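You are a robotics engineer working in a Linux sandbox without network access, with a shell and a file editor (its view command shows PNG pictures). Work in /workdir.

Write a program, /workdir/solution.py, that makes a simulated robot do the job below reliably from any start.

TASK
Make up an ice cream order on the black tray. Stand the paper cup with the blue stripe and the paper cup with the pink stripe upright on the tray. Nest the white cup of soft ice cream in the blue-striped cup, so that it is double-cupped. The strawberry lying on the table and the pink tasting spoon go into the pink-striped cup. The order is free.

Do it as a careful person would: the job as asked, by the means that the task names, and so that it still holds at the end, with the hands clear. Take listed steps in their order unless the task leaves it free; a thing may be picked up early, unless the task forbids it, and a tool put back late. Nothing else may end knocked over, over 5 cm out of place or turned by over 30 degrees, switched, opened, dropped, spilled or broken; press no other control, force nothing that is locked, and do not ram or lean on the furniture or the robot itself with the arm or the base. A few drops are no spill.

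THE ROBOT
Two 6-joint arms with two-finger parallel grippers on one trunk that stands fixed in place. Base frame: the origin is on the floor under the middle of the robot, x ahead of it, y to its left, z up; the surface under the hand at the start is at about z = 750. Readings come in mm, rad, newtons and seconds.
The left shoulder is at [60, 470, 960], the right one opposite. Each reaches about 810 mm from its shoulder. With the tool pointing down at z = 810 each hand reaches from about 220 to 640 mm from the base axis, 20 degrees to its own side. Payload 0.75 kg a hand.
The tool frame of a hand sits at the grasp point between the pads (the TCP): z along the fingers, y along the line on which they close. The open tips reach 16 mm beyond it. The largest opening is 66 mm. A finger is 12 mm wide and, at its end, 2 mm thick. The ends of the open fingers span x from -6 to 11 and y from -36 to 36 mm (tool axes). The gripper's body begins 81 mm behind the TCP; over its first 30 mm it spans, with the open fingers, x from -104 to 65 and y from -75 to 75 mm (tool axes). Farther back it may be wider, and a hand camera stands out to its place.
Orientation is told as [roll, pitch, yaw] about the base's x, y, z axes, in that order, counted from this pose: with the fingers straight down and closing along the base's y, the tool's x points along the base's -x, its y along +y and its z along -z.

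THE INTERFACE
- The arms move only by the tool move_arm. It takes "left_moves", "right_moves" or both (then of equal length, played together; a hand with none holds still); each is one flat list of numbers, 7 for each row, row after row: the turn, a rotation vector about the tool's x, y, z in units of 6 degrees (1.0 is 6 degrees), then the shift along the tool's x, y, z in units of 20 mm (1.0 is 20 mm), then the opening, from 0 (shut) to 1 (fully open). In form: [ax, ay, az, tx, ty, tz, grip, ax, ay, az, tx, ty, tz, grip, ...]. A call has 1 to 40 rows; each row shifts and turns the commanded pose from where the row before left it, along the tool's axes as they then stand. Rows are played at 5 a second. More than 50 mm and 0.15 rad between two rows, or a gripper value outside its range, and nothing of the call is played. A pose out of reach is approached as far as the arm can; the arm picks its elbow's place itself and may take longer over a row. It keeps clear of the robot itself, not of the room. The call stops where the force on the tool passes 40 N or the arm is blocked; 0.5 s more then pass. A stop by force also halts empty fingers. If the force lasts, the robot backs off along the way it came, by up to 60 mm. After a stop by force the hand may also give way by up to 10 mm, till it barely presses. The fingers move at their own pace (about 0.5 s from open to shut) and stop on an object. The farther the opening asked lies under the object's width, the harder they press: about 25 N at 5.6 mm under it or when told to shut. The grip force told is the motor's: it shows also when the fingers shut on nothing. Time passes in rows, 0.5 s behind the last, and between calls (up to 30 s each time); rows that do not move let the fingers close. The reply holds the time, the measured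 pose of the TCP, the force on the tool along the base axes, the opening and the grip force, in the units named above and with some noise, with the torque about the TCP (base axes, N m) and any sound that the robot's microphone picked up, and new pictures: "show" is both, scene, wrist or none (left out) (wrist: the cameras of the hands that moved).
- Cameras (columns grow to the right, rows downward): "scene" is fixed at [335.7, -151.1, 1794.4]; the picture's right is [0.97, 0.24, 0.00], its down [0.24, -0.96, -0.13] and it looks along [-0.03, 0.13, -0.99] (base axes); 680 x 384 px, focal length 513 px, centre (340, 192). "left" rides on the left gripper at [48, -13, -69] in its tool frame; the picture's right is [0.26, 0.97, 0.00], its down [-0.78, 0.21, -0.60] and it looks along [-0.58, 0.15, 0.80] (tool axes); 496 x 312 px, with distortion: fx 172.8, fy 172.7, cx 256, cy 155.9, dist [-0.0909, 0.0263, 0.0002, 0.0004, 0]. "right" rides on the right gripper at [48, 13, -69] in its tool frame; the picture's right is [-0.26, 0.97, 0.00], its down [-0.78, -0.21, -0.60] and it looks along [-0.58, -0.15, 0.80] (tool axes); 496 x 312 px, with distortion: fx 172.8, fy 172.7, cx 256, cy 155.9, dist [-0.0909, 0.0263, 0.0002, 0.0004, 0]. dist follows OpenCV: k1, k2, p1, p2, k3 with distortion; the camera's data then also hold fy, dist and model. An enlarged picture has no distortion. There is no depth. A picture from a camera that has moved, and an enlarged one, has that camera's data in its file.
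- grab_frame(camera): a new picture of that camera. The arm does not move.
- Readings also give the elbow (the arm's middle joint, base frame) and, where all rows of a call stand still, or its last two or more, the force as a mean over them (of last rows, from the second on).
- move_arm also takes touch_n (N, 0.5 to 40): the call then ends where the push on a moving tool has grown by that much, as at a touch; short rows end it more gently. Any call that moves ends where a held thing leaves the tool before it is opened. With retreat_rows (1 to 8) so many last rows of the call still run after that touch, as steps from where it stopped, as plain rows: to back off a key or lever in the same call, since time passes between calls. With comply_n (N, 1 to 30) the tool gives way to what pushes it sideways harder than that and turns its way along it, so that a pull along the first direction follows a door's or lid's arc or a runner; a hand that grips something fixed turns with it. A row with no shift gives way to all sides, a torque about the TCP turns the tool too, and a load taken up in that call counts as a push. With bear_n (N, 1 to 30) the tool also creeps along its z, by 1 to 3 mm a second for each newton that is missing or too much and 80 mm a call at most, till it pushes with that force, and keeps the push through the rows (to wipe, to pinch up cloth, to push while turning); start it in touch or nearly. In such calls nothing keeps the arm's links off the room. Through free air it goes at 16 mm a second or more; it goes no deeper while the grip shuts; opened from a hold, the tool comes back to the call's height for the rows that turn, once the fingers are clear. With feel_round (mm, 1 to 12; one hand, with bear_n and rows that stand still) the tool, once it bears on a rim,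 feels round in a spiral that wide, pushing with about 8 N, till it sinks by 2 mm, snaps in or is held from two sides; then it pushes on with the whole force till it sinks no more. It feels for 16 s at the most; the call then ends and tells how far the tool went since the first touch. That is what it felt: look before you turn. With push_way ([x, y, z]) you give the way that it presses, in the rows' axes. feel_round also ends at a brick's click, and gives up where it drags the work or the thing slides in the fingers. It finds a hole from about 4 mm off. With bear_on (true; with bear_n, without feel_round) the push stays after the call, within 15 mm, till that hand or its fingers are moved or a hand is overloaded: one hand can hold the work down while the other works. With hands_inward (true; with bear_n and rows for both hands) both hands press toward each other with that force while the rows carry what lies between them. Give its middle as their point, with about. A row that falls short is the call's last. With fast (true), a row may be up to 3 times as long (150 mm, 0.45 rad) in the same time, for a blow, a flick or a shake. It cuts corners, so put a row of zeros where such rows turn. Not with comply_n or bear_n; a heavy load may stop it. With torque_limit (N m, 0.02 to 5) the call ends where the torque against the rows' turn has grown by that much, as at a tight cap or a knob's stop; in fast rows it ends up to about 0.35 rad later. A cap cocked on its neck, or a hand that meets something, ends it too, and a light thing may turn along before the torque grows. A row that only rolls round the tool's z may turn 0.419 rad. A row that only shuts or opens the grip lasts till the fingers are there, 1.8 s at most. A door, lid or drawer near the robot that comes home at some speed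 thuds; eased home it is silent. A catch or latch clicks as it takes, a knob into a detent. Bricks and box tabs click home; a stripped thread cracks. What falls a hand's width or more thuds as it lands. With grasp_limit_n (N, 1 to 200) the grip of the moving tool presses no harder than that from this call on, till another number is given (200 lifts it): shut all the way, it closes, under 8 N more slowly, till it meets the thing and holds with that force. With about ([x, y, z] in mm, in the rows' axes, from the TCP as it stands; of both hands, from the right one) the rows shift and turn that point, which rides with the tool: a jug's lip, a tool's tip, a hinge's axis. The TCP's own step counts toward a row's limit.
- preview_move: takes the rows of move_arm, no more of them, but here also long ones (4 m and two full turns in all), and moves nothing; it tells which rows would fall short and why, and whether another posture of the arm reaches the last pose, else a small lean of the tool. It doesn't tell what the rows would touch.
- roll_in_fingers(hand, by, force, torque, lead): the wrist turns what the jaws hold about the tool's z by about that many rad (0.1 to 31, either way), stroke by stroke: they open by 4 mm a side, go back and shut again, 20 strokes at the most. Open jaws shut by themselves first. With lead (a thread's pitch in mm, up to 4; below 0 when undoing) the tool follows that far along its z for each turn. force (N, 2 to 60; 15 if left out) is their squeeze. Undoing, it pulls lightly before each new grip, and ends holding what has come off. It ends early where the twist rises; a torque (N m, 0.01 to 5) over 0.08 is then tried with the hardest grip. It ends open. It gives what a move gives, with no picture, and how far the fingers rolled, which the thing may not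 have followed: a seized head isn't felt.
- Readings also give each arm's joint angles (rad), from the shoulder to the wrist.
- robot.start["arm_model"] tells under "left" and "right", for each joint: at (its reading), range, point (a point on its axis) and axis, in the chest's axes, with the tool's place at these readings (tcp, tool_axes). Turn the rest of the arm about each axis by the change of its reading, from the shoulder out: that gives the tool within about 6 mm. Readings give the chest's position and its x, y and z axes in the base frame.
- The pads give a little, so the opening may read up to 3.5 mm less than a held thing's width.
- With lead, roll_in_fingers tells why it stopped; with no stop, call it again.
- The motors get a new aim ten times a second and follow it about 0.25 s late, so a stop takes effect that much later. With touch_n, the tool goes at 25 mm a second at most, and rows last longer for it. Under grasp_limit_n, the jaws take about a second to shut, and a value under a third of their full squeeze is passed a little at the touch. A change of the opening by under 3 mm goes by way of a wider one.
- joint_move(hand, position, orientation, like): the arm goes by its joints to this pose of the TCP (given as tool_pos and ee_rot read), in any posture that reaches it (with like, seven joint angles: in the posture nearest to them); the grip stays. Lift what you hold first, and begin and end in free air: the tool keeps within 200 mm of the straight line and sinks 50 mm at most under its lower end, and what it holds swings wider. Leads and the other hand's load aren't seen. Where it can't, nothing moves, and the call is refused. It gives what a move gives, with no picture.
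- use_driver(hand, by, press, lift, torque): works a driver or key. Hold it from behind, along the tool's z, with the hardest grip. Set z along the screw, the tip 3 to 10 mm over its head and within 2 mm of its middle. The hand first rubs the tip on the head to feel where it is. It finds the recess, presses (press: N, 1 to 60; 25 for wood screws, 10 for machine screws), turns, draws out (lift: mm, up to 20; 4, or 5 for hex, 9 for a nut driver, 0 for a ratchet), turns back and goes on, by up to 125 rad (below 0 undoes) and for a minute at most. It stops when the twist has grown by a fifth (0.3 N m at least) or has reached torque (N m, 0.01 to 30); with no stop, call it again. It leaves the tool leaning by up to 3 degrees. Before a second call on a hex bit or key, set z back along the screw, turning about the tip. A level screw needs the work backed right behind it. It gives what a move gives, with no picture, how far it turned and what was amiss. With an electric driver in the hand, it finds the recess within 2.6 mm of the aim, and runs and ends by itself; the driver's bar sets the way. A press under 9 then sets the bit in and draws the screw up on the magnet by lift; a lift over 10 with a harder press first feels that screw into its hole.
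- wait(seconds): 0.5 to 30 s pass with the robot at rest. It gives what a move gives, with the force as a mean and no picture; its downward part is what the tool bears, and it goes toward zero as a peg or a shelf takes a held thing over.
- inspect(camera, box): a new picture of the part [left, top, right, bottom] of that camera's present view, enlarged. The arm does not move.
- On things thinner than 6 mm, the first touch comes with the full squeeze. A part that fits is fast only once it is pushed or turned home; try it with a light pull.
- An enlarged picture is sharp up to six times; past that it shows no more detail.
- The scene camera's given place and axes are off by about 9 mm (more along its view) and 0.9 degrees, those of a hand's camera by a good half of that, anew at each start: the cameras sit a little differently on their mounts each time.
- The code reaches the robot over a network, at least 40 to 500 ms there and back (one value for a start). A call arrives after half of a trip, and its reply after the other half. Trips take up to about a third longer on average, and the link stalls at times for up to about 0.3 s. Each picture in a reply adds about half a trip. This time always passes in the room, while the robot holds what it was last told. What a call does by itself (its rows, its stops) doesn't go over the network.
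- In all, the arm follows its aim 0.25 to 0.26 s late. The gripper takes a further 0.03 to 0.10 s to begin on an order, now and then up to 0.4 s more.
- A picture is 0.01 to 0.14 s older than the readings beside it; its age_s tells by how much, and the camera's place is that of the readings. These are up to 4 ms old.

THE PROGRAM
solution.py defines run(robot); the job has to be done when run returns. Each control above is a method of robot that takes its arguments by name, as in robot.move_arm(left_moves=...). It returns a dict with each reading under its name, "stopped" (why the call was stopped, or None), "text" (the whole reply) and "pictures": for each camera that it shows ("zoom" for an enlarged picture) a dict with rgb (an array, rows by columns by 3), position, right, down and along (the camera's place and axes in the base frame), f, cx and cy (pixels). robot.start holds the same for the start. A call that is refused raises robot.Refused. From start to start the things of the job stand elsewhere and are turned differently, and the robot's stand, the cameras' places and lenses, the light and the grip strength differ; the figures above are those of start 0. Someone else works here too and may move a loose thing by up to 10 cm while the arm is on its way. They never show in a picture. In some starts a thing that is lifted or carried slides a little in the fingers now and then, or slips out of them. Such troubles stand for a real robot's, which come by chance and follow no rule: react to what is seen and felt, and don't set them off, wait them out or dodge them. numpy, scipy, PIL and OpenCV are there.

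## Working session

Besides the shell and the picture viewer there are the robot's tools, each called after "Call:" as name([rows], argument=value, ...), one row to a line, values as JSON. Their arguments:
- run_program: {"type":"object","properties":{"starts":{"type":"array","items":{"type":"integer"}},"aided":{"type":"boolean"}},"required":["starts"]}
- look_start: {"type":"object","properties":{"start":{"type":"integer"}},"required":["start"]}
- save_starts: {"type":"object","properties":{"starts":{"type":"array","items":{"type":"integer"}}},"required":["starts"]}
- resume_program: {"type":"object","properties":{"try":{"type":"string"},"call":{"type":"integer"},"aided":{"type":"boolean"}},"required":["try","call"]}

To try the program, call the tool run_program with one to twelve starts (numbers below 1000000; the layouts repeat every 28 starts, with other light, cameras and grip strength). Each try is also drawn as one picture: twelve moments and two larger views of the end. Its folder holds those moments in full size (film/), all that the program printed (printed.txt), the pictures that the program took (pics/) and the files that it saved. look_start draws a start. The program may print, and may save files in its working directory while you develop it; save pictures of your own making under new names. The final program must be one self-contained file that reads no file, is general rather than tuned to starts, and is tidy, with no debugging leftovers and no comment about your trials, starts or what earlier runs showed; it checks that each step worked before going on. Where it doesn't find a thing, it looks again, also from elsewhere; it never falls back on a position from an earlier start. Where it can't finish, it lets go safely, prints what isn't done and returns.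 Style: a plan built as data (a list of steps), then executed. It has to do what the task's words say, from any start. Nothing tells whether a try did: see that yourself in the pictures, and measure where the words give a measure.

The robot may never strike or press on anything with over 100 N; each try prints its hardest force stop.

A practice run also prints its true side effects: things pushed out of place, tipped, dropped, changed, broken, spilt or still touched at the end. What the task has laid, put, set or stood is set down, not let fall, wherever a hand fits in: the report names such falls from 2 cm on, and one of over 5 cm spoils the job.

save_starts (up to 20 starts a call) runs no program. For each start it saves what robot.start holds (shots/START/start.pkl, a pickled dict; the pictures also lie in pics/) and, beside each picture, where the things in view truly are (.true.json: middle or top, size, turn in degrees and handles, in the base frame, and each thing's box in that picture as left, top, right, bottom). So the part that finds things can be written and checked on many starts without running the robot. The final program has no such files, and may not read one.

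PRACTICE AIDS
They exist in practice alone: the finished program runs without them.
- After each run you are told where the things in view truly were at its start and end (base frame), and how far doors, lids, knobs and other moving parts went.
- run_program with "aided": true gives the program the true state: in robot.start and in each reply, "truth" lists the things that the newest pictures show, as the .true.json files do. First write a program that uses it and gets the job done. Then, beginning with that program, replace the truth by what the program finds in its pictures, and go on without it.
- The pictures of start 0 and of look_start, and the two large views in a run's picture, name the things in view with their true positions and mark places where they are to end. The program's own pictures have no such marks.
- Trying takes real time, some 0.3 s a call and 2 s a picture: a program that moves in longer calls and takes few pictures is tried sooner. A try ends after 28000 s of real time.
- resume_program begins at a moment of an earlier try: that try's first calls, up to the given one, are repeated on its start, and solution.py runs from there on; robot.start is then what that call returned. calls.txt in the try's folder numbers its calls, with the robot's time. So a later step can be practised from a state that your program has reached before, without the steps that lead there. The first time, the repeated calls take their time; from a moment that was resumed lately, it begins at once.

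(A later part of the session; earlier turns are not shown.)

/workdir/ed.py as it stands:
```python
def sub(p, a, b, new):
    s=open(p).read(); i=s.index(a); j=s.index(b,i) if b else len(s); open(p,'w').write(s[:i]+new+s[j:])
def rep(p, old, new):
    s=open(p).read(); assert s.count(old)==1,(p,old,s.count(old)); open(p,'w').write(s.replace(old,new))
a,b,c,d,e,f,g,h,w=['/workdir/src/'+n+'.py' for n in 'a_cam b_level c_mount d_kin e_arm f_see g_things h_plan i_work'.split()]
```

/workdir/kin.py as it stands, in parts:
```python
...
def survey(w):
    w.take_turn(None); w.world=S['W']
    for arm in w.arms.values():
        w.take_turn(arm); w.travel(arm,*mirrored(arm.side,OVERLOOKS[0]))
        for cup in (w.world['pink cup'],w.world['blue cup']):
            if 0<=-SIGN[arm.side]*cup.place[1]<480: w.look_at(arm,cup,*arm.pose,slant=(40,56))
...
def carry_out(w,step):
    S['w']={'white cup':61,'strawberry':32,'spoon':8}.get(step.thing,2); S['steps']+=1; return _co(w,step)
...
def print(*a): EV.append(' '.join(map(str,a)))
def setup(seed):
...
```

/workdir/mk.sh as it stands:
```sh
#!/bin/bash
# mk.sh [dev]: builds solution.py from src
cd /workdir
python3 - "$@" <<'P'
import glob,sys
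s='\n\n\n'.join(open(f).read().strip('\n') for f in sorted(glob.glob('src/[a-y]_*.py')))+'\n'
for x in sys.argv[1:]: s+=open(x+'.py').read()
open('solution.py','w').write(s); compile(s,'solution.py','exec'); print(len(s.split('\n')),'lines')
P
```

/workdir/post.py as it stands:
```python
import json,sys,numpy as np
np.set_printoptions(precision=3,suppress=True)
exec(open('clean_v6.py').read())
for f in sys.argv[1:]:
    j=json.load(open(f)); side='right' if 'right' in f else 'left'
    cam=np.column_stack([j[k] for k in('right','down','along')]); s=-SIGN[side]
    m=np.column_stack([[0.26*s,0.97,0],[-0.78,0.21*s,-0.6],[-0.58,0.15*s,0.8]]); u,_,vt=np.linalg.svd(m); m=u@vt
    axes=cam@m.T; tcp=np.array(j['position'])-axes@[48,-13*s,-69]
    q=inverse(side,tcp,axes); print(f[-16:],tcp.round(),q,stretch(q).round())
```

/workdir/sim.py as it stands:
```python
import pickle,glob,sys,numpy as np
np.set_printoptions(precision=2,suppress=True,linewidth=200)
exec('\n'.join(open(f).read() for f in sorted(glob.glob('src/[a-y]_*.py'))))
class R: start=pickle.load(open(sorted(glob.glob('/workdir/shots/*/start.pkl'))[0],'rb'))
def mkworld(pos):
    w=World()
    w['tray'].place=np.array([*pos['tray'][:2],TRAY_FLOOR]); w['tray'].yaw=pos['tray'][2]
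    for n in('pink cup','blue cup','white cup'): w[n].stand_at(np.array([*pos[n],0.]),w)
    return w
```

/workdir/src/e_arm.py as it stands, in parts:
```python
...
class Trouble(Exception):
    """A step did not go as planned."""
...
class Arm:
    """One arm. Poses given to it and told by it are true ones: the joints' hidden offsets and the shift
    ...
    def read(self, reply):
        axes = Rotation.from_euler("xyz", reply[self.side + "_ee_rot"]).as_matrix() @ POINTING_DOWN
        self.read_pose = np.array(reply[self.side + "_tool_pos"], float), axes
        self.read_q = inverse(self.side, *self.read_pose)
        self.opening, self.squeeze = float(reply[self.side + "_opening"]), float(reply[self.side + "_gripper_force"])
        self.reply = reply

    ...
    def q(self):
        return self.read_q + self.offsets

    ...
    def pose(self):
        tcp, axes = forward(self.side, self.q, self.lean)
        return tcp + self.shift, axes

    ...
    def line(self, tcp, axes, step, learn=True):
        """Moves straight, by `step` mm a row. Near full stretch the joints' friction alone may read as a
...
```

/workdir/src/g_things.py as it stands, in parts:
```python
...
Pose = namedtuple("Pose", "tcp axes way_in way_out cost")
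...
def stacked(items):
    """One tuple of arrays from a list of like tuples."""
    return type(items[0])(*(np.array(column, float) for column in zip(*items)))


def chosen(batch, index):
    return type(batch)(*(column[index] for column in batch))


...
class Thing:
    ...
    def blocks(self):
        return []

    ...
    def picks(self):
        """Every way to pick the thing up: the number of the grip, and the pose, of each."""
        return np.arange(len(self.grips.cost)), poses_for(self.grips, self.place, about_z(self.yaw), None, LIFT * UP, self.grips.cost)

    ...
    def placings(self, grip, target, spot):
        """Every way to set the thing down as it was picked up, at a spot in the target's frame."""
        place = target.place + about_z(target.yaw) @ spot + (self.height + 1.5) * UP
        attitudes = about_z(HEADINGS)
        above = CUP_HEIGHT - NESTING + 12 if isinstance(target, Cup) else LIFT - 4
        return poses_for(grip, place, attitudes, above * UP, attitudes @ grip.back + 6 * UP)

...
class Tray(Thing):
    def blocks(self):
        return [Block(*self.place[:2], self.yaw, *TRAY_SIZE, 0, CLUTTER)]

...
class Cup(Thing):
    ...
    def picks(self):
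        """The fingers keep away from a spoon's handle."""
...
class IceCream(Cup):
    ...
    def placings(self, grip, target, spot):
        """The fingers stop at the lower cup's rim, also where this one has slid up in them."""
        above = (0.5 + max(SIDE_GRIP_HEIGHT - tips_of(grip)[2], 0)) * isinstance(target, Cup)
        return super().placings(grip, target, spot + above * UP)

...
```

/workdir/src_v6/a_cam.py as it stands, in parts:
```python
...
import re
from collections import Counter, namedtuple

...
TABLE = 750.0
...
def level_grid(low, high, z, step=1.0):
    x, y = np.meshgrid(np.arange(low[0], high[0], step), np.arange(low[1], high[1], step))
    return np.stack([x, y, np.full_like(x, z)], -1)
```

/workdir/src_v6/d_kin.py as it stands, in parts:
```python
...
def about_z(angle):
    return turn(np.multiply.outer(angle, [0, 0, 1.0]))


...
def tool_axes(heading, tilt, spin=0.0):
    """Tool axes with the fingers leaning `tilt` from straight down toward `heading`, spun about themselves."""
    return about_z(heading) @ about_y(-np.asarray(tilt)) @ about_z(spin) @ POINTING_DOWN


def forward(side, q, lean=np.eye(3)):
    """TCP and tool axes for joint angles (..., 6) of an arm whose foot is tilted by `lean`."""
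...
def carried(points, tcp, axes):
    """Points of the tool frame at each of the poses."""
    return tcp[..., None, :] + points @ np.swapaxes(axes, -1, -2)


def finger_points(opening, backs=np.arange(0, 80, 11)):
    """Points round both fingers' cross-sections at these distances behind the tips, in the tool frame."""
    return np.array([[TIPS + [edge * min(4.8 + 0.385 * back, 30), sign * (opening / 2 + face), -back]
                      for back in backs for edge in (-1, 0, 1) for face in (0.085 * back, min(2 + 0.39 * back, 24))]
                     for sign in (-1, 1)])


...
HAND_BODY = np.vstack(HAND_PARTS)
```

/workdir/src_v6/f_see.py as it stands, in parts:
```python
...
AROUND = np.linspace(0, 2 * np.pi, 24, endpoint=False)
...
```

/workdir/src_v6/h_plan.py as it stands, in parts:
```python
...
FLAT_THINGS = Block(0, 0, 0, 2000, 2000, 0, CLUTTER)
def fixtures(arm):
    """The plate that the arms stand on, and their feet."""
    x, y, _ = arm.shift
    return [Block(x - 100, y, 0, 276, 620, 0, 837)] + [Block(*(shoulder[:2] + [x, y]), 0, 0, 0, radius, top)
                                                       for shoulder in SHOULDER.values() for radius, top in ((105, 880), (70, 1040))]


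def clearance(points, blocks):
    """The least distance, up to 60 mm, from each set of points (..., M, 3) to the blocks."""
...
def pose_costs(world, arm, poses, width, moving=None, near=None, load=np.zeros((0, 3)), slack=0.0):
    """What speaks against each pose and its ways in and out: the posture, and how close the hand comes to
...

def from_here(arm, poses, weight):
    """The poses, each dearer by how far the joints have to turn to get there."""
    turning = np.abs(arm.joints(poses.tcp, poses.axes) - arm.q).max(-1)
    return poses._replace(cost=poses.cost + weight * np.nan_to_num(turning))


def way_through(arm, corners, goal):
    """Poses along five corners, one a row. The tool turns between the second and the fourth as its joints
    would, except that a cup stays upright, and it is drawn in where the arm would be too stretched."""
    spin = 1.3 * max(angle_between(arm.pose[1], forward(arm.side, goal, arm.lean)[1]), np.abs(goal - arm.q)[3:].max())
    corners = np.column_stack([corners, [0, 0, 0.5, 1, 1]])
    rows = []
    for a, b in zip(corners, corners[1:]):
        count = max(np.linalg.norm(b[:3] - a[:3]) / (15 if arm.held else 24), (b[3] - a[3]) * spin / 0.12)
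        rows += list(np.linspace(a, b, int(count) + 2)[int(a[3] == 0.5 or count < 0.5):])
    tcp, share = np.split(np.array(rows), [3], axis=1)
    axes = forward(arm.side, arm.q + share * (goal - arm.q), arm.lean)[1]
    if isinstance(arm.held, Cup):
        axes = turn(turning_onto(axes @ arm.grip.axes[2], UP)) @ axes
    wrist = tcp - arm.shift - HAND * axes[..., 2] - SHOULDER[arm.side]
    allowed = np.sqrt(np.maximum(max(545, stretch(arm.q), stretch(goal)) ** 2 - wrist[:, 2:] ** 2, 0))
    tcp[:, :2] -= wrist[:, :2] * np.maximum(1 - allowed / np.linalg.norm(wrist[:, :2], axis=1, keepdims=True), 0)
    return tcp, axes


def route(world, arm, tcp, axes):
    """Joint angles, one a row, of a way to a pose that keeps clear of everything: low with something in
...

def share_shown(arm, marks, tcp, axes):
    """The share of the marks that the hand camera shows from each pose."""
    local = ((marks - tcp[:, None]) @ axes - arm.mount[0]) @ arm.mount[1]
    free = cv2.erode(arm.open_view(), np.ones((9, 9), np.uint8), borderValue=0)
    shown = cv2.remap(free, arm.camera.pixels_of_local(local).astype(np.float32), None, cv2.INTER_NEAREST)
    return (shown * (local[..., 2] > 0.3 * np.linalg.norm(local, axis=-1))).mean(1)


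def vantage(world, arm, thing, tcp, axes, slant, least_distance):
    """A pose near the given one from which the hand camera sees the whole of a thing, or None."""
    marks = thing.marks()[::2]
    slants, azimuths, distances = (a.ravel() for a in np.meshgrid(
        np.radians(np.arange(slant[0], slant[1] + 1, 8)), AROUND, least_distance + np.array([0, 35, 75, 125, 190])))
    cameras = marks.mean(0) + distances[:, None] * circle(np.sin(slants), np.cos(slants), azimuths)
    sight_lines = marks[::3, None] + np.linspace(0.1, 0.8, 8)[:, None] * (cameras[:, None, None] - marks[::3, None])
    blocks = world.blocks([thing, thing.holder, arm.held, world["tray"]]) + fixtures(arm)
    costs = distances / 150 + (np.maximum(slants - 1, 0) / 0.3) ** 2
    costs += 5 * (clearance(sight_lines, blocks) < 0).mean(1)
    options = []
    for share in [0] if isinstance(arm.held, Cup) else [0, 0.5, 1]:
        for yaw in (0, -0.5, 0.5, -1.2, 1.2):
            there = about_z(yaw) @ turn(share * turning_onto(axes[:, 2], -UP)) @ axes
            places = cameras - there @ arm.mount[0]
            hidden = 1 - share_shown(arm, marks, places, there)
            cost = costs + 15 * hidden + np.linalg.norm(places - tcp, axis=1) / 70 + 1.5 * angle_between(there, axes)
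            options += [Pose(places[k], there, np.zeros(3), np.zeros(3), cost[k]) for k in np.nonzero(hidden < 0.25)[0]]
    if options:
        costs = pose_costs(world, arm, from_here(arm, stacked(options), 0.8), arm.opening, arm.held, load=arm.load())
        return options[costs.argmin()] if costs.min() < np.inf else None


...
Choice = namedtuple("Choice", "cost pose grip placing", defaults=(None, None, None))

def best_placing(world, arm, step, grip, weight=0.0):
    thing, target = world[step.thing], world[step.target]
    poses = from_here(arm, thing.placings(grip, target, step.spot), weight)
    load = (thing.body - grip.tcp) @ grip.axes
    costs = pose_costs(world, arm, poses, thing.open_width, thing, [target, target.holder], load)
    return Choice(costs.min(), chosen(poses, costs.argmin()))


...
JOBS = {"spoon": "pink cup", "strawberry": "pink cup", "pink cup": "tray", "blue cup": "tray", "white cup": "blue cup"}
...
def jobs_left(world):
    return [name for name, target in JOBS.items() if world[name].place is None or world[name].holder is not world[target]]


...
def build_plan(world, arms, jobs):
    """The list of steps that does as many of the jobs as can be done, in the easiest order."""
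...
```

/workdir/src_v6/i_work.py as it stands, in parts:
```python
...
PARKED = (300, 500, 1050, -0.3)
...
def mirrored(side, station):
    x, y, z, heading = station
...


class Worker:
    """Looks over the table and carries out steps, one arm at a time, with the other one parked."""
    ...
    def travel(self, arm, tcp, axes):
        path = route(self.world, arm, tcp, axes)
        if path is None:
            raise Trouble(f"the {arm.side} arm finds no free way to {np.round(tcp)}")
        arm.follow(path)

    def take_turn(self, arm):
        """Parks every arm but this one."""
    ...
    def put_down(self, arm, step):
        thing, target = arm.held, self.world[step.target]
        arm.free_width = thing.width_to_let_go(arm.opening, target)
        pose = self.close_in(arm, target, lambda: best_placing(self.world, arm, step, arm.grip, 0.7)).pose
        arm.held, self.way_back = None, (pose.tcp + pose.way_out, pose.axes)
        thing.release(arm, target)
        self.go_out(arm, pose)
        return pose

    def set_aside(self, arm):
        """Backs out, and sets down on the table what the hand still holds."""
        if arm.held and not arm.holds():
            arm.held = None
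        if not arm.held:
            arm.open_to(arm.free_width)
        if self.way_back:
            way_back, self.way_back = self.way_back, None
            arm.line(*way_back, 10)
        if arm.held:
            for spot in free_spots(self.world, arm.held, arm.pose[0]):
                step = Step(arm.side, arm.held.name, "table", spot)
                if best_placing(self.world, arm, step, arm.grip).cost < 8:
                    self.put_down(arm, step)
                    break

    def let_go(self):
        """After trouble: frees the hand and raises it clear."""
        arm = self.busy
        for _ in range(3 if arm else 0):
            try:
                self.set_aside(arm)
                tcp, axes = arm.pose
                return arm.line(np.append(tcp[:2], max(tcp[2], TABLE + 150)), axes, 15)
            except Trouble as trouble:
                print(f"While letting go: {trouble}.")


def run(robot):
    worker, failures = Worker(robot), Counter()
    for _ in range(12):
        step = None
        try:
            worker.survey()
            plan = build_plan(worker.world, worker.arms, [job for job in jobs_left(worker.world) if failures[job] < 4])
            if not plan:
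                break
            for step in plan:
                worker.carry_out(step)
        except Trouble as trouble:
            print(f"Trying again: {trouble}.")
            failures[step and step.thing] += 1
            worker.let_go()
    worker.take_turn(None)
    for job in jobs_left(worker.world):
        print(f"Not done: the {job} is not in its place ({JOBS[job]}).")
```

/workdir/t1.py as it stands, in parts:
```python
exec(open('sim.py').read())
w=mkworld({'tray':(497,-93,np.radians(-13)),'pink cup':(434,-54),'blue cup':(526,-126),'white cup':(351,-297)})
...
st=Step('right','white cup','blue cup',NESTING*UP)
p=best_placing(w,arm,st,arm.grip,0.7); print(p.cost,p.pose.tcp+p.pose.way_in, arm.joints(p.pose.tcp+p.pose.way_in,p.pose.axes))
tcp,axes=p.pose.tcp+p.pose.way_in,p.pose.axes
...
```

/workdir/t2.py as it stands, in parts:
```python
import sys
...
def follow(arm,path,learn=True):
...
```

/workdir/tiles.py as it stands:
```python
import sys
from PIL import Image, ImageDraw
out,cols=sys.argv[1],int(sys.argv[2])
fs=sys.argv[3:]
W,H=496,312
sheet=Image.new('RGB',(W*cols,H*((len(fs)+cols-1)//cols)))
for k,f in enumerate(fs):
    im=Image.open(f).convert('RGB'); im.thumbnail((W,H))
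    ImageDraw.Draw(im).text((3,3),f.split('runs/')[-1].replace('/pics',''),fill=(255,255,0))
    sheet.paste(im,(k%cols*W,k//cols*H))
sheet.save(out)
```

```bash
cd /workdir && pkill -f kin.py; cat > p1.py <<'E'
from ed import *
sub(h,'def from_here(arm, poses, weight):','def way_through',
'''def turning_from(q, arm, poses, weight, free=0.0):
    """The poses, each dearer by how much farther than `free` the joints have to turn from q to get there."""
    turning = np.abs(arm.joints(poses.tcp, poses.axes) - q).max(-1)
    return poses._replace(cost=poses.cost + weight * np.maximum(np.nan_to_num(turning) - free, 0))


def on_the_way(arm, poses, tcp, axes):
    """The poses, each dearer by how far the joints have to turn on a way through it to the given pose."""
    return turning_from(arm.joints(tcp, axes), arm, turning_from(arm.q, arm, poses, 0.8), 1.2, free=1.5)


''')
rep(h,'''def share_shown(''','''def detour(world, arm, tcp, axes):
    """A route in two legs, through a posture with an untwisted wrist. None if there is none."""
    places = np.vstack([level_grid((300, -330), (541, 331), TABLE + height, 110.0).reshape(-1, 3) for height in (150, 240)])
    places, headings = np.repeat(places, len(AROUND), 0), np.tile(AROUND, len(places))
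    turned = about_z(headings) @ arm.pose[1]
    twist = np.nan_to_num(np.abs(arm.joints(places, turned)[:, 3]))
    poses = on_the_way(arm, Pose(places, turned, 0 * places, 0 * places, 2 * twist + places[:, 2] / 100), tcp, axes)
    costs = pose_costs(world, arm, poses, arm.opening, arm.held, load=arm.load(), slack=np.inf)
    for k in np.argsort(costs)[:min(np.isfinite(costs).sum(), 20)]:
        first = route(world, arm, places[k], turned[k])
        if first is not None:
            halfway = copy.copy(arm)
            halfway.read_q = first[-1] - arm.offsets
            second = route(world, halfway, tcp, axes)
            if second is not None:
                return np.vstack([first, second])
    return None


def share_shown(''')
rep(h,'from_here(arm, stacked(options), 0.8)','on_the_way(arm, stacked(options), tcp, axes)')
sub(h,'def best_placing(','JOBS = ','''def best_placing(world, arm, step, grip, q, free=0.0):
    """The cheapest way to set down what the hand holds, coming from the joint angles q."""
    thing, target = world[step.thing], world[step.target]
    poses = turning_from(q, arm, thing.placings(grip, target, step.spot), 0.7, free)
    load = (thing.body - grip.tcp) @ grip.axes
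    costs = pose_costs(world, arm, poses, thing.open_width, thing, [target, target.holder], load)
    return Choice(costs.min(), chosen(poses, costs.argmin()))


def best_pick(world, arm, step, weight=0.0):
    """The cheapest way to pick a thing up from which the step can be finished."""
    thing = world[step.thing]
    numbers, poses = thing.picks()
    costs = pose_costs(world, arm, turning_from(arm.q, arm, poses, weight), thing.open_width, near=[thing, thing.holder], slack=5)
    joints, best, tried = arm.joints(poses.tcp, poses.axes), Choice(np.inf), set()
    for k in np.argsort(costs):
        if costs[k] >= best.cost or len(tried) == 20:
            break
        sort = numbers[k], round(joints[k, 5] / 1.5)
        if sort not in tried:
            tried.add(sort)
            grip = chosen(thing.grips, numbers[k])
            placing = best_placing(world, arm, step, grip, joints[k], free=2.5)
            if costs[k] + placing.cost < best.cost:
                best = Choice(costs[k] + placing.cost, chosen(poses, k), grip, placing.pose)
    return best


''')
rep(w,'''        path = route(self.world, arm, tcp, axes)
        if path is None:
            raise''','''        path = route(self.world, arm, tcp, axes)
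        if path is None:
            path = detour(self.world, arm, tcp, axes)
        if path is None:
            raise''')
rep(w,'best_placing(self.world, arm, step, arm.grip, 0.7)','best_placing(self.world, arm, step, arm.grip, arm.q)')
rep(w,'''                if best_placing(self.world, arm, step, arm.grip).cost < 8:
''','''                cost, pose, *_ = best_placing(self.world, arm, step, arm.grip, arm.q)
                if cost < 9 and route(self.world, arm, pose.tcp + pose.way_in, pose.axes) is not None:
''')
sub(w,'    def let_go(self):',None,'''    def let_go(self):
        """After trouble: frees the hand and raises it clear. Tells whether the hand is free."""
        arm = self.busy
        for _ in range(3 if arm else 0):
            try:
                self.set_aside(arm)
                tcp, axes = arm.pose
                arm.line(np.append(tcp[:2], max(tcp[2], TABLE + 150)), axes, 15)
                break
            except Trouble as trouble:
                print(f"While letting go: {trouble}.")
        return not (arm and arm.held)


def run(robot):
    worker, failures = Worker(robot), Counter()
    for _ in range(12):
        step = None
        try:
            worker.survey()
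            plan = build_plan(worker.world, worker.arms, [job for job in jobs_left(worker.world) if failures[job] < 4])
            if not plan:
                worker.take_turn(None)
                break
            for step in plan:
                worker.carry_out(step)
        except Trouble as trouble:
            print(f"Trying again: {trouble}.")
            failures[step and step.thing] += 1
            if not worker.let_go():
                break
    for job in jobs_left(worker.world):
        print(f"Not done: the {job} is not in its place ({JOBS[job]}).")
''')
E
python3 p1.py && grep -n "from_here" src/*; export OMP_NUM_THREADS=1 OPENBLAS_NUM_THREADS=1
sed -i 's/best_placing(w,arm,st,arm.grip,0.7)/best_placing(w,arm,st,arm.grip,arm.q)/; /^here=/,$d' t1.py; cat >> t1.py <<'E'
import time; t=time.time(); p=detour(w,arm,tcp,axes); print(time.time()-t); print(np.column_stack([forward('right',p)[0],p])[::6])
p=detour(w,arm,*mirrored('right',PARKED)); print(None if p is None else len(p))
E
python3 t1.py | tail -22; python3 t2.py 40,178,33,61,173,471
```

```text
(array([317.69, -95.82, 908.96]), array([[-0.25, -0.51,  0.82],
       [-0.24,  0.86,  0.46],
       [-0.94, -0.09, -0.33]]))
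70.44797733986104
0 34.999999999999986
1 45.00000000000001
2 55.00000000000001
3 63.0
3.423857966732563 [ 526.   -141.93  898.96] [ 0.31  0.69  1.45  1.3   1.08 -2.  ]
None
0.7036807537078857
40 white cup
   right spoon pink cup [265.13 -46.53 753.  ]
   left strawberry pink cup [532.14 113.17 765.  ]
   left pink cup tray [306.99 147.99 750.  ]
   right blue cup tray [ 227.29 -148.81  750.  ]
   right white cup blue cup [ 392.38 -309.72  750.  ]
    high white cup look_at 1135.0 from [ 350.34 -241.28  845.54] [ 1.07  0.58  1.79 -0.78  1.45  2.51] to [ 366.53 -234.16  969.52] [ 0.22  0.11  2.05  1.06  1.21 -2.05]
    high white cup travel 970.0 from [ 372.62 -234.91  969.52] [ 0.22  0.11  2.05  1.06  1.21 -2.05] to [ 499.83 -103.98  902.24] [ 0.46  0.56  1.6   1.26  0.76 -1.82]
['no view of spoon in pink cup held None', "Trying again: the spoon didn't end up where it should."] {'table': [0.0, 0.0], 'tray': [470.0, -68.0], 'pink cup': [396.0, -50.0], 'blue cup': [508.0, -91.0], 'white cup': [508.0, -91.0], 'spoon': [396.0, -28.0], 'strawberry': [396.0, -55.0]}
178 white cup
   left spoon pink cup [306.34  14.16 753.  ]
   left strawberry pink cup [533.23 232.2  765.  ]
   left pink cup table [411.89 211.16 750.  ]
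   right pink cup tray [330.   30.  751.5]
   right blue cup tray [ 276.6  -130.91  750.  ]
   right white cup blue cup [ 355.66 -343.67  750.  ]
[] {'table': [0.0, 0.0], 'tray': [543.0, -103.0], 'pink cup': [469.0, -82.0], 'blue cup': [580.0, -127.0], 'white cup': [580.0, -127.0], 'spoon': [458.0, -95.0], 'strawberry': [466.0, -87.0]}
33 None
   left spoon pink cup [318.36  77.86 753.  ]
   left strawberry pink cup [506.68 217.56 765.  ]
   left pink cup tray [421.13 241.55 750.  ]
   right blue cup tray [ 285.63 -111.21  750.  ]
   right white cup blue cup [ 351.51 -295.33  750.  ]
[] {'table': [0.0, 0.0], 'tray': [498.0, -95.0], 'pink cup': [434.0, -53.0], 'blue cup': [526.0, -129.0], 'white cup': [526.0, -129.0], 'spoon': [434.0, -31.0], 'strawberry': [434.0, -57.0]}
61 blue cup
   left spoon pink cup [317.31  76.45 753.  ]
   left strawberry pink cup [509.36 217.35 765.  ]
   left pink cup tray [422.24 249.84 750.  ]
   right blue cup tray [298.68 -62.51 750.  ]
   right white cup blue cup [ 353.45 -298.22  750.  ]
[] {'table': [0.0, 0.0], 'tray': [494.0, -94.0], 'pink cup': [431.0, -51.0], 'blue cup': [523.0, -128.0], 'white cup': [523.0, -128.0], 'spoon': [431.0, -29.0], 'strawberry': [431.0, -56.0]}
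173 None
   left spoon pink cup [321.57  72.77 753.  ]
   left strawberry pink cup [502.68 219.97 765.  ]
   left pink cup tray [423.13 249.03 750.  ]
   right blue cup tray [ 293.1  -111.66  750.  ]
   right white cup blue cup [ 351.13 -294.21  750.  ]
[] {'table': [0.0, 0.0], 'tray': [491.0, -90.0], 'pink cup': [427.0, -48.0], 'blue cup': [519.0, -124.0], 'white cup': [519.0, -124.0], 'spoon': [427.0, -26.0], 'strawberry': [427.0, -52.0]}
471 pink cup
   left blue cup tray [332.18  74.64 750.  ]
   left white cup blue cup [ 357.09 -141.86  750.  ]
   left spoon pink cup [260.16 253.98 753.  ]
   left strawberry pink cup [618.59 407.79 765.  ]
   left pink cup table [433.08 227.14 750.  ]
   left pink cup tray [360.   -0.  751.5]
[] {'table': [0.0, 0.0], 'tray': [646.0, 129.0], 'pink cup': [615.0, 97.0], 'blue cup': [656.0, 200.0], 'white cup': [656.0, 200.0], 'spoon': [608.0, 76.0], 'strawberry': [616.0, 100.0]}Traceback (most recent call last):
  File "/workdir/t1.py", line 15, in <module>
    import time; t=time.time(); p=detour(w,arm,tcp,axes); print(time.time()-t); print(np.column_stack([forward('right',p)[0],p])[::6])
                                                                                                       ~~~~~~~^^^^^^^^^^^
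  File "<string>", line 231, in forward
IndexError: too many indices for array: array is 0-dimensional, but 1 were indexed
```

```bash
cd /workdir && export OMP_NUM_THREADS=1 OPENBLAS_NUM_THREADS=1; sed -i '/^import time/,$d' t1.py; cat > t3.py <<'E'
exec(open('t1.py').read().replace('print(','(lambda *a:0)('))
_r=route
def route(w,a,t,ax):
    r=_r(w,a,t,ax); print('leg',a.pose[0].round(),'->',t.round(),a.joints(t,ax),None if r is None else len(r)); return r
detour(w,arm,tcp,axes)
pts=np.vstack([HAND_BODY,*finger_points(60),arm.load()])
print('room now',clearance(carried(pts,*arm.pose),w.blocks([arm.held])+fixtures(arm)+[FLAT_THINGS]))
E
python3 t3.py | head -30
```

```text
leg [318. -96. 909.] -> [ 300. -220.  900.] [ 0.44  0.67  1.59  0.72  1.91 -2.66] None
leg [318. -96. 909.] -> [ 300. -330.  900.] [ 0.11  0.53  1.88  0.63  1.83 -2.8 ] None
leg [318. -96. 909.] -> [ 410. -330.  900.] [ 0.01  0.71  1.51  0.81  1.89 -2.58] None
leg [318. -96. 909.] -> [ 300. -220.  900.] [ 0.36  0.58  1.76  0.85  1.75 -2.63] None
leg [318. -96. 909.] -> [ 300. -330.  900.] [ 0.01  0.46  2.02  0.76  1.71 -2.77] None
leg [318. -96. 909.] -> [ 410. -220.  900.] [ 0.23  0.75  1.43  0.98  1.77 -2.43] None
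leg [318. -96. 909.] -> [ 410. -330.  900.] [-0.06  0.61  1.7   0.94  1.71 -2.56] None
leg [318. -96. 909.] -> [ 300. -330.  900.] [ 0.21  0.59  1.76  0.49  1.94 -2.87] None
leg [318. -96. 909.] -> [ 300. -110.  900.] [ 0.58  0.71  1.51  1.03  1.69 -2.43] None
leg [318. -96. 909.] -> [ 520. -330.  900.] [-0.08  0.79  1.35  1.11  1.65 -2.31] None
leg [318. -96. 909.] -> [ 300. -110.  900.] [ 1.35  0.79  1.35 -0.95  1.83  2.24] 19
leg [ 300. -110.  900.] -> [ 526. -142.  899.] [ 0.31  0.69  1.45  1.3   1.08 -2.  ] None
leg [318. -96. 909.] -> [ 300. -220.  900.] [ 0.3   0.49  1.95  1.    1.59 -2.62] None
leg [318. -96. 909.] -> [ 300. -330.  900.] [-0.08  0.38  2.18  0.91  1.58 -2.75] None
leg [318. -96. 909.] -> [ 300. -330.  900.] [ 0.93  0.54  1.86 -0.61  1.85  2.62] 27
leg [ 300. -330.  900.] -> [ 526. -142.  899.] [ 0.31  0.69  1.45  1.3   1.08 -2.  ] None
leg [318. -96. 909.] -> [ 300. -220.  900.] [ 0.52  0.75  1.43  0.58  2.06 -2.74] None
leg [318. -96. 909.] -> [ 300. -220.  900.] [ 1.23  0.61  1.71 -0.81  1.8   2.45] 21
leg [ 300. -220.  900.] -> [ 526. -142.  899.] [ 0.31  0.69  1.45  1.3   1.08 -2.  ] None
leg [318. -96. 909.] -> [ 410. -330.  900.] [ 0.75  0.72  1.5  -0.8   1.9   2.39] 27
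leg [ 410. -330.  900.] -> [ 526. -142.  899.] [ 0.31  0.69  1.45  1.3   1.08 -2.  ] None
leg [318. -96. 909.] -> [ 410. -220.  900.] [ 0.19  0.63  1.67  1.11  1.57 -2.45] None
leg [318. -96. 909.] -> [ 520. -330.  900.] [ 0.66  0.84  1.24 -1.06  1.74  2.11] 25
leg [ 520. -330.  900.] -> [ 526. -142.  899.] [ 0.31  0.69  1.45  1.3   1.08 -2.  ] None
leg [318. -96. 909.] -> [ 410. -330.  900.] [ 0.08  0.81  1.32  0.68  2.07 -2.63] None
room now 42.86496310338809
```

```bash
cd /workdir && export OMP_NUM_THREADS=1 OPENBLAS_NUM_THREADS=1; cat > p2.py <<'E'
from ed import *
sub(h,'def detour(','    costs = pose_costs(world, arm, poses, arm.opening, arm.held, load=arm.load(), slack=np.inf)','''def detour(world, arm, tcp, axes):
    """A route in two legs, through a pose at which the joints have turned about half way. None if there is none."""
    places = np.vstack([level_grid((300, -400), (630, 401), TABLE + height, 80.0).reshape(-1, 3) for height in (150, 240)])
    places, turned = np.repeat(places, len(AROUND), 0), about_z(np.tile(AROUND, len(places))) @ arm.pose[1]
    poses = Pose(places, turned, 0 * places, 0 * places, (places[:, 2] - TABLE) / 100)
    poses = turning_from((arm.q + arm.joints(tcp, axes)) / 2, arm, poses, 3)
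''')
rep(h,'''def on_the_way(arm, poses, tcp, axes):
    """The poses, each dearer by how far the joints have to turn on a way through it to the given pose."""
    return turning_from(arm.joints(tcp, axes), arm, turning_from(arm.q, arm, poses, 0.8), 1.2, free=1.5)


''','')
rep(h,'''        costs = pose_costs(world, arm, on_the_way(arm, stacked(options), tcp, axes), arm.opening, arm.held, load=arm.load())
''','''        poses = turning_from(arm.joints(tcp, axes), arm, turning_from(arm.q, arm, stacked(options), 0.8), 1.2, free=1.5)
        costs = pose_costs(world, arm, poses, arm.opening, arm.held, load=arm.load())
''')
E
python3 p2.py; cat >> t3.py <<'E'
print('parked'); p=detour(w,arm,*mirrored('right',PARKED)); print(None if p is None else len(p))
E
time python3 t3.py | head -30
```

```text
leg [318. -96. 909.] -> [380.  80. 900.] [ 1.31  0.84  1.26 -1.5   0.97  1.89] 17
leg [380.  80. 900.] -> [ 526. -142.  899.] [ 0.31  0.69  1.45  1.3   1.08 -2.  ] 69
room now 42.86496310338809
parked
leg [318. -96. 909.] -> [ 620. -240.  900.] [ 0.69  0.81  1.3  -1.43  1.11  1.93] 29
leg [ 620. -240.  900.] -> [ 300. -500. 1050.] [-0.12 -0.39  1.99  0.    1.54 -0.42] 65
94
real	0m1.184s
user	0m1.150s
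sys	0m0.036s
```

```bash
cd /workdir && export OMP_NUM_THREADS=1 OPENBLAS_NUM_THREADS=1; cat > t4.py <<'E'
import sys
sys.argv=['x','0','0']
exec(open('kin.py').read())
P=builtins.print
C=Counter()
for seed in range(420):
    w=setup(seed); rng=S['rng']; side=['left','right'][seed//3%2]; arm=Arm(R,side)
    name=['white cup','blue cup',None][seed%3]
    if name: arm.held=w[name]; arm.grip=chosen(w[name].grips,rng.integers(len(w[name].grips.cost))); arm.opening=60 if name=='white cup' else 2
    def rnd():
        while True:
            n=40; tcp=np.column_stack([rng.uniform(250,680,n),rng.uniform(-420,420,n),rng.uniform(835,960,n)])
            ax=about_z(rng.uniform(0,7,n))@arm.grip.axes if name else tool_axes(rng.uniform(0,7,n),rng.uniform(0,1.1,n),rng.uniform(0,7,n))
            c=pose_costs(w,arm,Pose(tcp,ax,0*tcp,0*tcp,np.zeros(n)),arm.opening,arm.held,load=arm.load(),slack=np.inf)
            k=np.nonzero(c<4)[0]
            if len(k): return tcp[k[0]],ax[k[0]]
    a,b=rnd(),rnd(); arm.read_q=arm.joints(*a)
    r=route(w,arm,*b); res='direct'
    if r is None:
        r=detour(w,arm,*b); res='detour' if r is not None else 'NONE'
        if r is None: P(seed,name,side,a[0].round(),arm.q,b[0].round(),arm.joints(*b))
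    C[name,res]+=1
P(C)
E
(python3 kin.py 0 150 > kin/v7_a.txt 2>&1 &); time timeout 560 python3 t4.py
```

```text
Counter({('blue cup', 'direct'): 140, (None, 'direct'): 140, ('white cup', 'direct'): 121, ('white cup', 'detour'): 19})
real	0m20.561s
user	0m20.224s
sys	0m0.078s
```

```bash
cd /workdir && export OMP_NUM_THREADS=1 OPENBLAS_NUM_THREADS=1; timeout 570 python3 kin.py 150 280 > kin/v7_b.txt 2>&1; wc -l kin/v7_*
```

```text
  38 kin/v7_a.txt
  47 kin/v7_b.txt
  85 total
```

```bash
cd /workdir && sleep 420; cat > cmpk.py <<'E'
import glob,sys,numpy as np
def rd(p):
    d={}
    for f in glob.glob(f'kin/{p}_*.txt'):
        for l in open(f):
            a=l.split(); d[int(a[0])]=(int(a[2][:-1]),int(a[4]),int(a[6]),int(a[8]),' '.join(a[9:]),a[1])
    return d
a,b=rd(sys.argv[1]),rd(sys.argv[2]); ks=sorted(set(a)&set(b)); print(len(ks))
for d in (a,b):
    m=np.array([d[k][:4] for k in ks]); print(m.mean(0).round(2),m.max(0),'steps>5',[(k,k%28) for k in ks if d[k][2]>5 and not d[k][4]],'high',[(k,d[k][3]) for k in ks if d[k][3]>165])
for k in sorted(b):
    if b[k][4] and 'no view of spoon in pink' not in b[k][4] or b[k][5]!='OK': print(k,b[k])
E
python3 cmpk.py v6 v7
```

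```text
120
[  6.82 709.92   5.12 115.37] [ 58 889   6 324] steps>5 [(7, 7), (9, 9), (10, 10), (18, 18), (35, 7), (37, 9), (38, 10), (46, 18), (63, 7), (66, 10), (150, 10), (158, 18), (175, 7), (177, 9), (186, 18)] high [(33, 194), (40, 324), (61, 194), (173, 194), (178, 293)]
[ 12.87 705.31   5.31 110.54] [ 80 867   6 324] steps>5 [(1, 1), (7, 7), (8, 8), (9, 9), (10, 10), (17, 17), (18, 18), (23, 23), (26, 26), (29, 1), (35, 7), (36, 8), (37, 9), (38, 10), (42, 14), (45, 17), (46, 18), (51, 23), (57, 1), (63, 7), (65, 9), (66, 10), (70, 14), (150, 10), (157, 17), (158, 18), (162, 22), (163, 23), (166, 26), (169, 1), (175, 7), (176, 8), (177, 9), (178, 10), (185, 17), (186, 18), (190, 22), (191, 23), (194, 26)] high [(40, 324)]
22 (67, 556, 4, 107, 'Not done: the pink cup is not in its place (tray).', 'FAIL')
50 (65, 560, 4, 107, 'Not done: the pink cup is not in its place (tray).', 'FAIL')
```

```bash
cd /workdir; pkill -f kin.py; export OMP_NUM_THREADS=1 OPENBLAS_NUM_THREADS=1; cmp solution.py clean_v6.py; grep -n "def best_pick" -A 22 src/h_plan.py
```

```text
176:def best_pick(world, arm, step, weight=0.0):
177-    """The cheapest way to pick a thing up from which the step can be finished."""
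178-    thing = world[step.thing]
179-    numbers, poses = thing.picks()
180-    costs = pose_costs(world, arm, turning_from(arm.q, arm, poses, weight), thing.open_width, near=[thing, thing.holder], slack=5)
181-    joints, best, tried = arm.joints(poses.tcp, poses.axes), Choice(np.inf), set()
182-    for k in np.argsort(costs):
183-        if costs[k] >= best.cost or len(tried) == 20:
184-            break
185-        sort = numbers[k], round(joints[k, 5] / 1.5)
186-        if sort not in tried:
187-            tried.add(sort)
188-            grip = chosen(thing.grips, numbers[k])
189-            placing = best_placing(world, arm, step, grip, joints[k], free=2.5)
190-            if costs[k] + placing.cost < best.cost:
191-                best = Choice(costs[k] + placing.cost, chosen(poses, k), grip, placing.pose)
192-    return best
193-
194-
195-JOBS = {"spoon": "pink cup", "strawberry": "pink cup", "pink cup": "tray", "blue cup": "tray", "white cup": "blue cup"}
196-ASIDE = "pink cup aside"
197-ORDERS = [order for pink in (["spoon", "strawberry", "pink cup"], ["spoon", "pink cup", "strawberry"],
198-                             ["pink cup", "spoon", "strawberry"], [ASIDE, "spoon", "strawberry", "pink cup"])
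```

```bash
cd /workdir && export OMP_NUM_THREADS=1 OPENBLAS_NUM_THREADS=1; cat > p3.py <<'E'
from ed import *
rep(h,'''    """The cheapest way to pick a thing up from which the step can be finished."""''','''    """The cheapest way to pick a thing up from which the step can be finished. Each grip is tried once
    for each sector in which the wrist may stand."""''')
rep(h,"Choice(np.inf), set()\n    for k in np.argsort(costs):","Choice(np.inf), defaultdict(set)\n    for k in np.argsort(costs):")
rep(h,'''        sort = numbers[k], round(joints[k, 5] / 1.5)
        if sort not in tried:
            tried.add(sort)
''','''        sector = joints[k, 5] // 2
        if sector not in tried[numbers[k]]:
            tried[numbers[k]].add(sector)
''')
rep(a,'Counter, namedtuple','Counter, defaultdict, namedtuple')
E
python3 p3.py; rm kin/v7_*; (nohup python3 kin.py 0 84 > kin/v7_a.txt 2>&1 &); (nohup python3 kin.py 140 224 > kin/v7_b.txt 2>&1 &); sleep 570; python3 cmpk.py v6 v7
```

```text
128
[  6.77 709.09   5.12 114.95] [ 60 889   6 324] steps>5 [(7, 7), (9, 9), (10, 10), (18, 18), (35, 7), (37, 9), (38, 10), (46, 18), (63, 7), (147, 7), (149, 9), (150, 10), (158, 18), (175, 7), (177, 9), (186, 18)] high [(33, 194), (40, 324), (61, 194), (173, 194), (178, 293)]
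[  8.32 692.89   5.12 111.3 ] [ 77 867   6 324] steps>5 [(7, 7), (9, 9), (10, 10), (18, 18), (35, 7), (37, 9), (38, 10), (46, 18), (63, 7), (147, 7), (149, 9), (150, 10), (158, 18), (175, 7), (177, 9), (186, 18)] high [(27, 178), (40, 324)]
```

```bash
cd /workdir && sleep 100; python3 cmpk.py v6 v7 | tail -3 | cut -c1-400; pkill -f kin.py; cat > oldcost.py <<'E'

_tf = turning_from
def turning_from(q, arm, poses, weight, free=0.0):
    return poses if free else _tf(q, arm, poses, weight)
_dt = detour
def detour(*a):
    r = _dt(*a); print('detour from', a[1].q.round(2), None if r is None else len(r)); return r
E
./mk.sh oldcost
```

```text
150
[  7.39 710.17   5.14 114.95] [ 60 889   6 324] steps>5 [(7, 7), (9, 9), (10, 10), (18, 18), (35, 7), (37, 9), (38, 10), (46, 18), (63, 7), (66, 10), (147, 7), (149, 9), (150, 10), (158, 18), (175, 7), (177, 9), (186, 18), (203, 7), (205, 9), (206, 10), (214, 18)] high [(33, 194), (40, 324), (61, 194), (173, 194), (178, 293)]
[  9.04 693.95   5.14 111.33] [ 77 867   6 324] steps>5 [(7, 7), (9, 9), (10, 10), (18, 18), (35, 7), (37, 9), (38, 10), (46, 18), (63, 7), (66, 10), (147, 7), (149, 9), (150, 10), (158, 18), (175, 7), (177, 9), (186, 18), (203, 7), (205, 9), (206, 10), (214, 18)] high [(27, 178), (40, 324)]
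1799 lines
```

Call:
run_program(starts=[72329])

```text
start 72329: the program ran to its end; ended at 310 s after 168 calls; force stops 0; side effects: none; picture: runs/046_start72329/film.png
truly, at the start (base frame, mm): blue striped paper cup middle [290.0, -112.0, 786.0], turned -124.0 degrees; serving tray middle [497.0, -92.0, 758.0], turned -104.0 degrees; small white ice cream cup middle [351.0, -297.0, 804.0], turned -80.0 degrees; pink striped paper cup middle [420.0, 245.0, 786.0], turned 86.0 degrees; strawberry middle [509.0, 219.0, 765.0], turned -117.0 degrees; tasting spoon middle [321.0, 75.0, 752.0], turned -100.0 degrees; marker pen middle [450.0, -320.0, 759.0], turned -85.0 degrees; tasting spoon middle [571.0, 403.0, 752.0], turned -89.0 degrees; data lead plug middle [528.0, -365.0, 753.0], turned -165.0 degrees; tasting spoon middle [607.0, 395.0, 752.0], turned -85.0 degrees; paper cup middle [455.0, 540.0, 786.0], turned -40.0 degrees
truly, at the end (base frame, mm): blue striped paper cup middle [527.0, -129.0, 790.0], turned 135.0 degrees; serving tray middle [497.0, -92.0, 758.0], turned -103.0 degrees; small white ice cream cup middle [527.0, -129.0, 832.0], turned 81.0 degrees; pink striped paper cup middle [436.0, -55.0, 790.0], turned -145.0 degrees; strawberry middle [440.0, -53.0, 778.0], turned -48.0 degrees; tasting spoon middle [457.0, -54.0, 808.0], turned -118.0 degrees; paper cup middle [455.0, 540.0, 786.0], turned -40.0 degrees; sundae bowl middle [240.0, -670.0, 773.0], turned -90.0 degrees; paper cup middle [460.0, 640.0, 786.0], turned -90.0 degrees; marker pen middle [450.0, -320.0, 759.0], turned -85.0 degrees; green striped paper cup middle [565.0, 540.0, 786.0], turned 160.0 degrees; kitchen scale tare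 button middle [414.0, -745.0, 769.0], slid to -0.0 (shut 0.0, open 2.0); kitchen scale middle [500.0, -690.0, 759.0], turned -90.0 degrees; data lead plug middle [556.0, -552.0, 753.0], turned -140.0 degrees; data lead plug middle [528.0, -365.0, 753.0], turned -165.0 degrees; sundae bowl middle [240.0, -805.0, 773.0], turned -90.0 degrees
truly, parts that move: kitchen scale tare button slides from 0 (shut) to 2 (open) mm: -0 at the start, -0 to -0 on the way, -0 at the end
```

```bash
cd /workdir && cat > force.py <<'E'

_tr = Worker.travel
def travel(w, arm, tcp, axes):
    if isinstance(arm.held, IceCream):
        p = detour(w.world, arm, tcp, axes); print('forced detour', None if p is None else len(p))
        if p is not None: return arm.follow(p)
    _tr(w, arm, tcp, axes)
Worker.travel = travel
_gl, DONE = Worker.glance, []
def glance(w, but):
    _gl(w, but)
    if but.name in ('blue cup', 'white cup') and but.name not in DONE:
        DONE.append(but.name); raise Trouble('injected with ' + but.name)
Worker.glance = glance
E
./mk.sh force
```

```text
1806 lines
```

Call:
run_program(starts=[72329,1020])

```text
start 72329: the program ran to its end; ended at 473 s after 237 calls; force stops 0; side effects: served cup tipped; picture: runs/047_start72329/film.png
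truly, at the start (base frame, mm): blue striped paper cup middle [290.0, -112.0, 786.0], turned -124.0 degrees; serving tray middle [497.0, -92.0, 758.0], turned -104.0 degrees; small white ice cream cup middle [351.0, -297.0, 804.0], turned -80.0 degrees; pink striped paper cup middle [420.0, 245.0, 786.0], turned 86.0 degrees; strawberry middle [509.0, 219.0, 765.0], turned -117.0 degrees; tasting spoon middle [321.0, 75.0, 752.0], turned -100.0 degrees; marker pen middle [450.0, -320.0, 759.0], turned -85.0 degrees; tasting spoon middle [571.0, 403.0, 752.0], turned -89.0 degrees; data lead plug middle [528.0, -365.0, 753.0], turned -165.0 degrees; tasting spoon middle [607.0, 395.0, 752.0], turned -85.0 degrees; paper cup middle [455.0, 540.0, 786.0], turned -40.0 degrees
truly, at the end (base frame, mm): blue striped paper cup middle [526.0, -132.0, 790.0], turned 13.0 degrees; serving tray middle [497.0, -92.0, 758.0], turned -104.0 degrees; small white ice cream cup middle [371.0, -239.0, 781.0], turned -114.0 degrees; pink striped paper cup middle [429.0, -52.0, 790.0], turned 158.0 degrees; strawberry middle [426.0, -51.0, 777.0], turned -74.0 degrees; tasting spoon middle [434.0, -77.0, 810.0], turned 116.0 degrees; paper cup middle [455.0, 540.0, 786.0], turned -40.0 degrees; sundae bowl middle [240.0, -670.0, 773.0], turned -90.0 degrees; paper cup middle [460.0, 640.0, 786.0], turned -90.0 degrees; marker pen middle [450.0, -320.0, 759.0], turned -85.0 degrees; green striped paper cup middle [565.0, 540.0, 786.0], turned 160.0 degrees; kitchen scale tare button middle [414.0, -745.0, 769.0], slid to -0.0 (shut 0.0, open 2.0); kitchen scale middle [500.0, -690.0, 759.0], turned -90.0 degrees; data lead plug middle [556.0, -552.0, 753.0], turned -140.0 degrees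; data lead plug middle [528.0, -365.0, 753.0], turned -165.0 degrees; sundae bowl middle [240.0, -805.0, 773.0], turned -90.0 degrees
truly, parts that move: kitchen scale tare button slides from 0 (shut) to 2 (open) mm: -0 at the start, -0 to -0 on the way, -0 at the end
Trying again: injected with blue cup.
Trying again: injected with white cup.
forced detour 16
Trying again: the white cup slipped from the right hand.
Not done: the white cup is not in its place (blue cup).

start 1020: the program ran to its end; ended at 438 s after 241 calls; force stops 0; side effects: none; picture: runs/047_start1020/film.png
truly, at the start (base frame, mm): blue striped paper cup middle [229.0, -146.0, 786.0], turned -52.0 degrees; serving tray middle [472.0, -69.0, 758.0], turned -84.0 degrees; small white ice cream cup middle [393.0, -311.0, 804.0], turned 158.0 degrees; pink striped paper cup middle [311.0, 147.0, 786.0], turned -63.0 degrees; strawberry middle [532.0, 109.0, 765.0], turned -82.0 degrees; tasting spoon middle [265.0, -45.0, 752.0], turned -153.0 degrees; marker pen middle [500.0, -320.0, 759.0], turned -85.0 degrees; data lead plug middle [578.0, -365.0, 753.0], turned -165.0 degrees
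truly, at the end (base frame, mm): blue striped paper cup middle [512.0, -98.0, 790.0], turned 41.0 degrees; serving tray middle [472.0, -69.0, 758.0], turned -84.0 degrees; small white ice cream cup middle [512.0, -98.0, 834.0], turned 122.0 degrees; pink striped paper cup middle [402.0, -51.0, 790.0], turned -164.0 degrees; strawberry middle [401.0, -55.0, 779.0], turned 130.0 degrees; tasting spoon middle [424.0, -40.0, 810.0], turned -146.0 degrees; sundae bowl middle [290.0, -670.0, 773.0], turned -90.0 degrees; paper cup middle [505.0, 540.0, 786.0], turned -40.0 degrees; paper cup middle [510.0, 640.0, 786.0], turned -90.0 degrees; marker pen middle [500.0, -320.0, 759.0], turned -85.0 degrees; kitchen scale tare button middle [464.0, -745.0, 769.0], slid to -0.0 (shut 0.0, open 2.0); sundae bowl middle [290.0, -805.0, 773.0], turned -90.0 degrees; green striped paper cup middle [615.0, 540.0, 786.0], turned 160.0 degrees; kitchen scale middle [550.0, -690.0, 759.0], turned -90.0 degrees; data lead plug middle [606.0, -552.0, 753.0], turned -140.0 degrees; data lead plug middle [578.0, -365.0, 753.0], turned -165.0 degrees
truly, parts that move: kitchen scale tare button slides from 0 (shut) to 2 (open) mm: -0 at the start, -0 to -0 on the way, -0 at the end
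Trying again: injected with blue cup.
Trying again: injected with white cup.
forced detour 16
forced detour 21
```

```bash
cd /workdir && cp clean_v6.py solution.py; B=runs/047_start72329; ls $B/pics | grep png | tail -42 | tr '\n' ' '; echo; grep -n "joint_move" $B/calls.txt | tr '\n' ';'; sed -n 188,216p $B/calls.txt | tr '\n' ';'; cat variant.txt; cat high.py
```

```text
150_scene.png 152_left.png 156_right.png 158_right.png 160_right.png 161_zoom.png 164_right.png 166_right.png 171_right.png 172_scene.png 174_right.png 175_scene.png 182_right.png 187_right.png 189_right.png 194_right.png 195_scene.png 196_right.png 198_right.png 204_right.png 209_scene.png 211_left.png 214_right.png 217_right.png 219_right.png 220_zoom.png 222_right.png 224_right.png 231_right.png 232_scene.png 239_scene.png 241_left.png 244_right.png 246_right.png 249_right.png 250_zoom.png 253_left.png 257_right.png 260_left.png 264_right.png 267_left.png 271_right.png 
1:1 1.8 s joint_move;2:2 3.7 s joint_move;33:33 61.6 s joint_move;203:203 361.5 s joint_move;188 337.5 s move_arm;189 338.3 s move_arm;190 338.6 s inspect;191 345.4 s move_arm;192 346.2 s move_arm;193 349.3 s move_arm;194 350.1 s move_arm;195 352.1 s move_arm;196 352.9 s move_arm;197 353.9 s move_arm;198 355.9 s move_arm;199 357.3 s move_arm;200 357.4 s grab_frame;201 357.7 s grab_frame;202 360.7 s move_arm;203 361.5 s joint_move;204 362.3 s move_arm;205 364.1 s move_arm;206 365.5 s move_arm;207 372.0 s move_arm;208 372.1 s grab_frame;209 379.0 s move_arm;210 379.8 s move_arm;211 383.7 s move_arm;212 387.3 s move_arm;213 388.2 s move_arm;214 391.0 s move_arm;215 391.8 s move_arm;216 394.1 s move_arm;0,0.5,5

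_up, _deep, _slip = eval(open('/workdir/variant.txt').read())
_pl = IceCream.placings
IceCream.placings = lambda self, grip, target, spot: _pl(self, grip, target, spot + _up * UP)
IceCream.grips = IceCream.grips._replace(tcp=IceCream.grips.tcp + [_deep, 0, 0])
@patch(Worker, 'glance')
def _(old, w, but):
    arm = w.busy
    if _slip and isinstance(but, IceCream) and not D.get('slipped'):
        D['slipped'] = True
        if arm.opening > 62: arm.fingers(58, 2, grasp_limit_n=200)
        arm.fingers(66, _slip); arm.snapshot(); print('   open', truth_of('white cup')); arm.fingers(57, 6, grasp_limit_n=12); w.check_hold(arm)
    return old(w, but)
```

```bash
cd /workdir && B=runs/047_start72329/pics
python3 tiles.py chk3.png 3 $B/194_right.png $B/204_right.png $B/222_right.png $B/224_right.png $B/231_right.png $B/232_scene.png $B/239_scene.png $B/244_right.png $B/246_right.png; python3 post.py $B/194_right.json $B/224_right.json $B/231_right.json
```

```text
s/194_right.json [ 361. -310.  847.] [ 0.079  0.547  1.869  0.753  1.457 -2.618] 406.0
s/224_right.json [ 398. -360.  812.] [-0.042  0.714  1.696  0.673  1.515 -2.682] 444.0
s/231_right.json [ 366. -323.  844.] [ 0.047  0.564  1.85   0.73   1.474 -2.632] 411.0
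```

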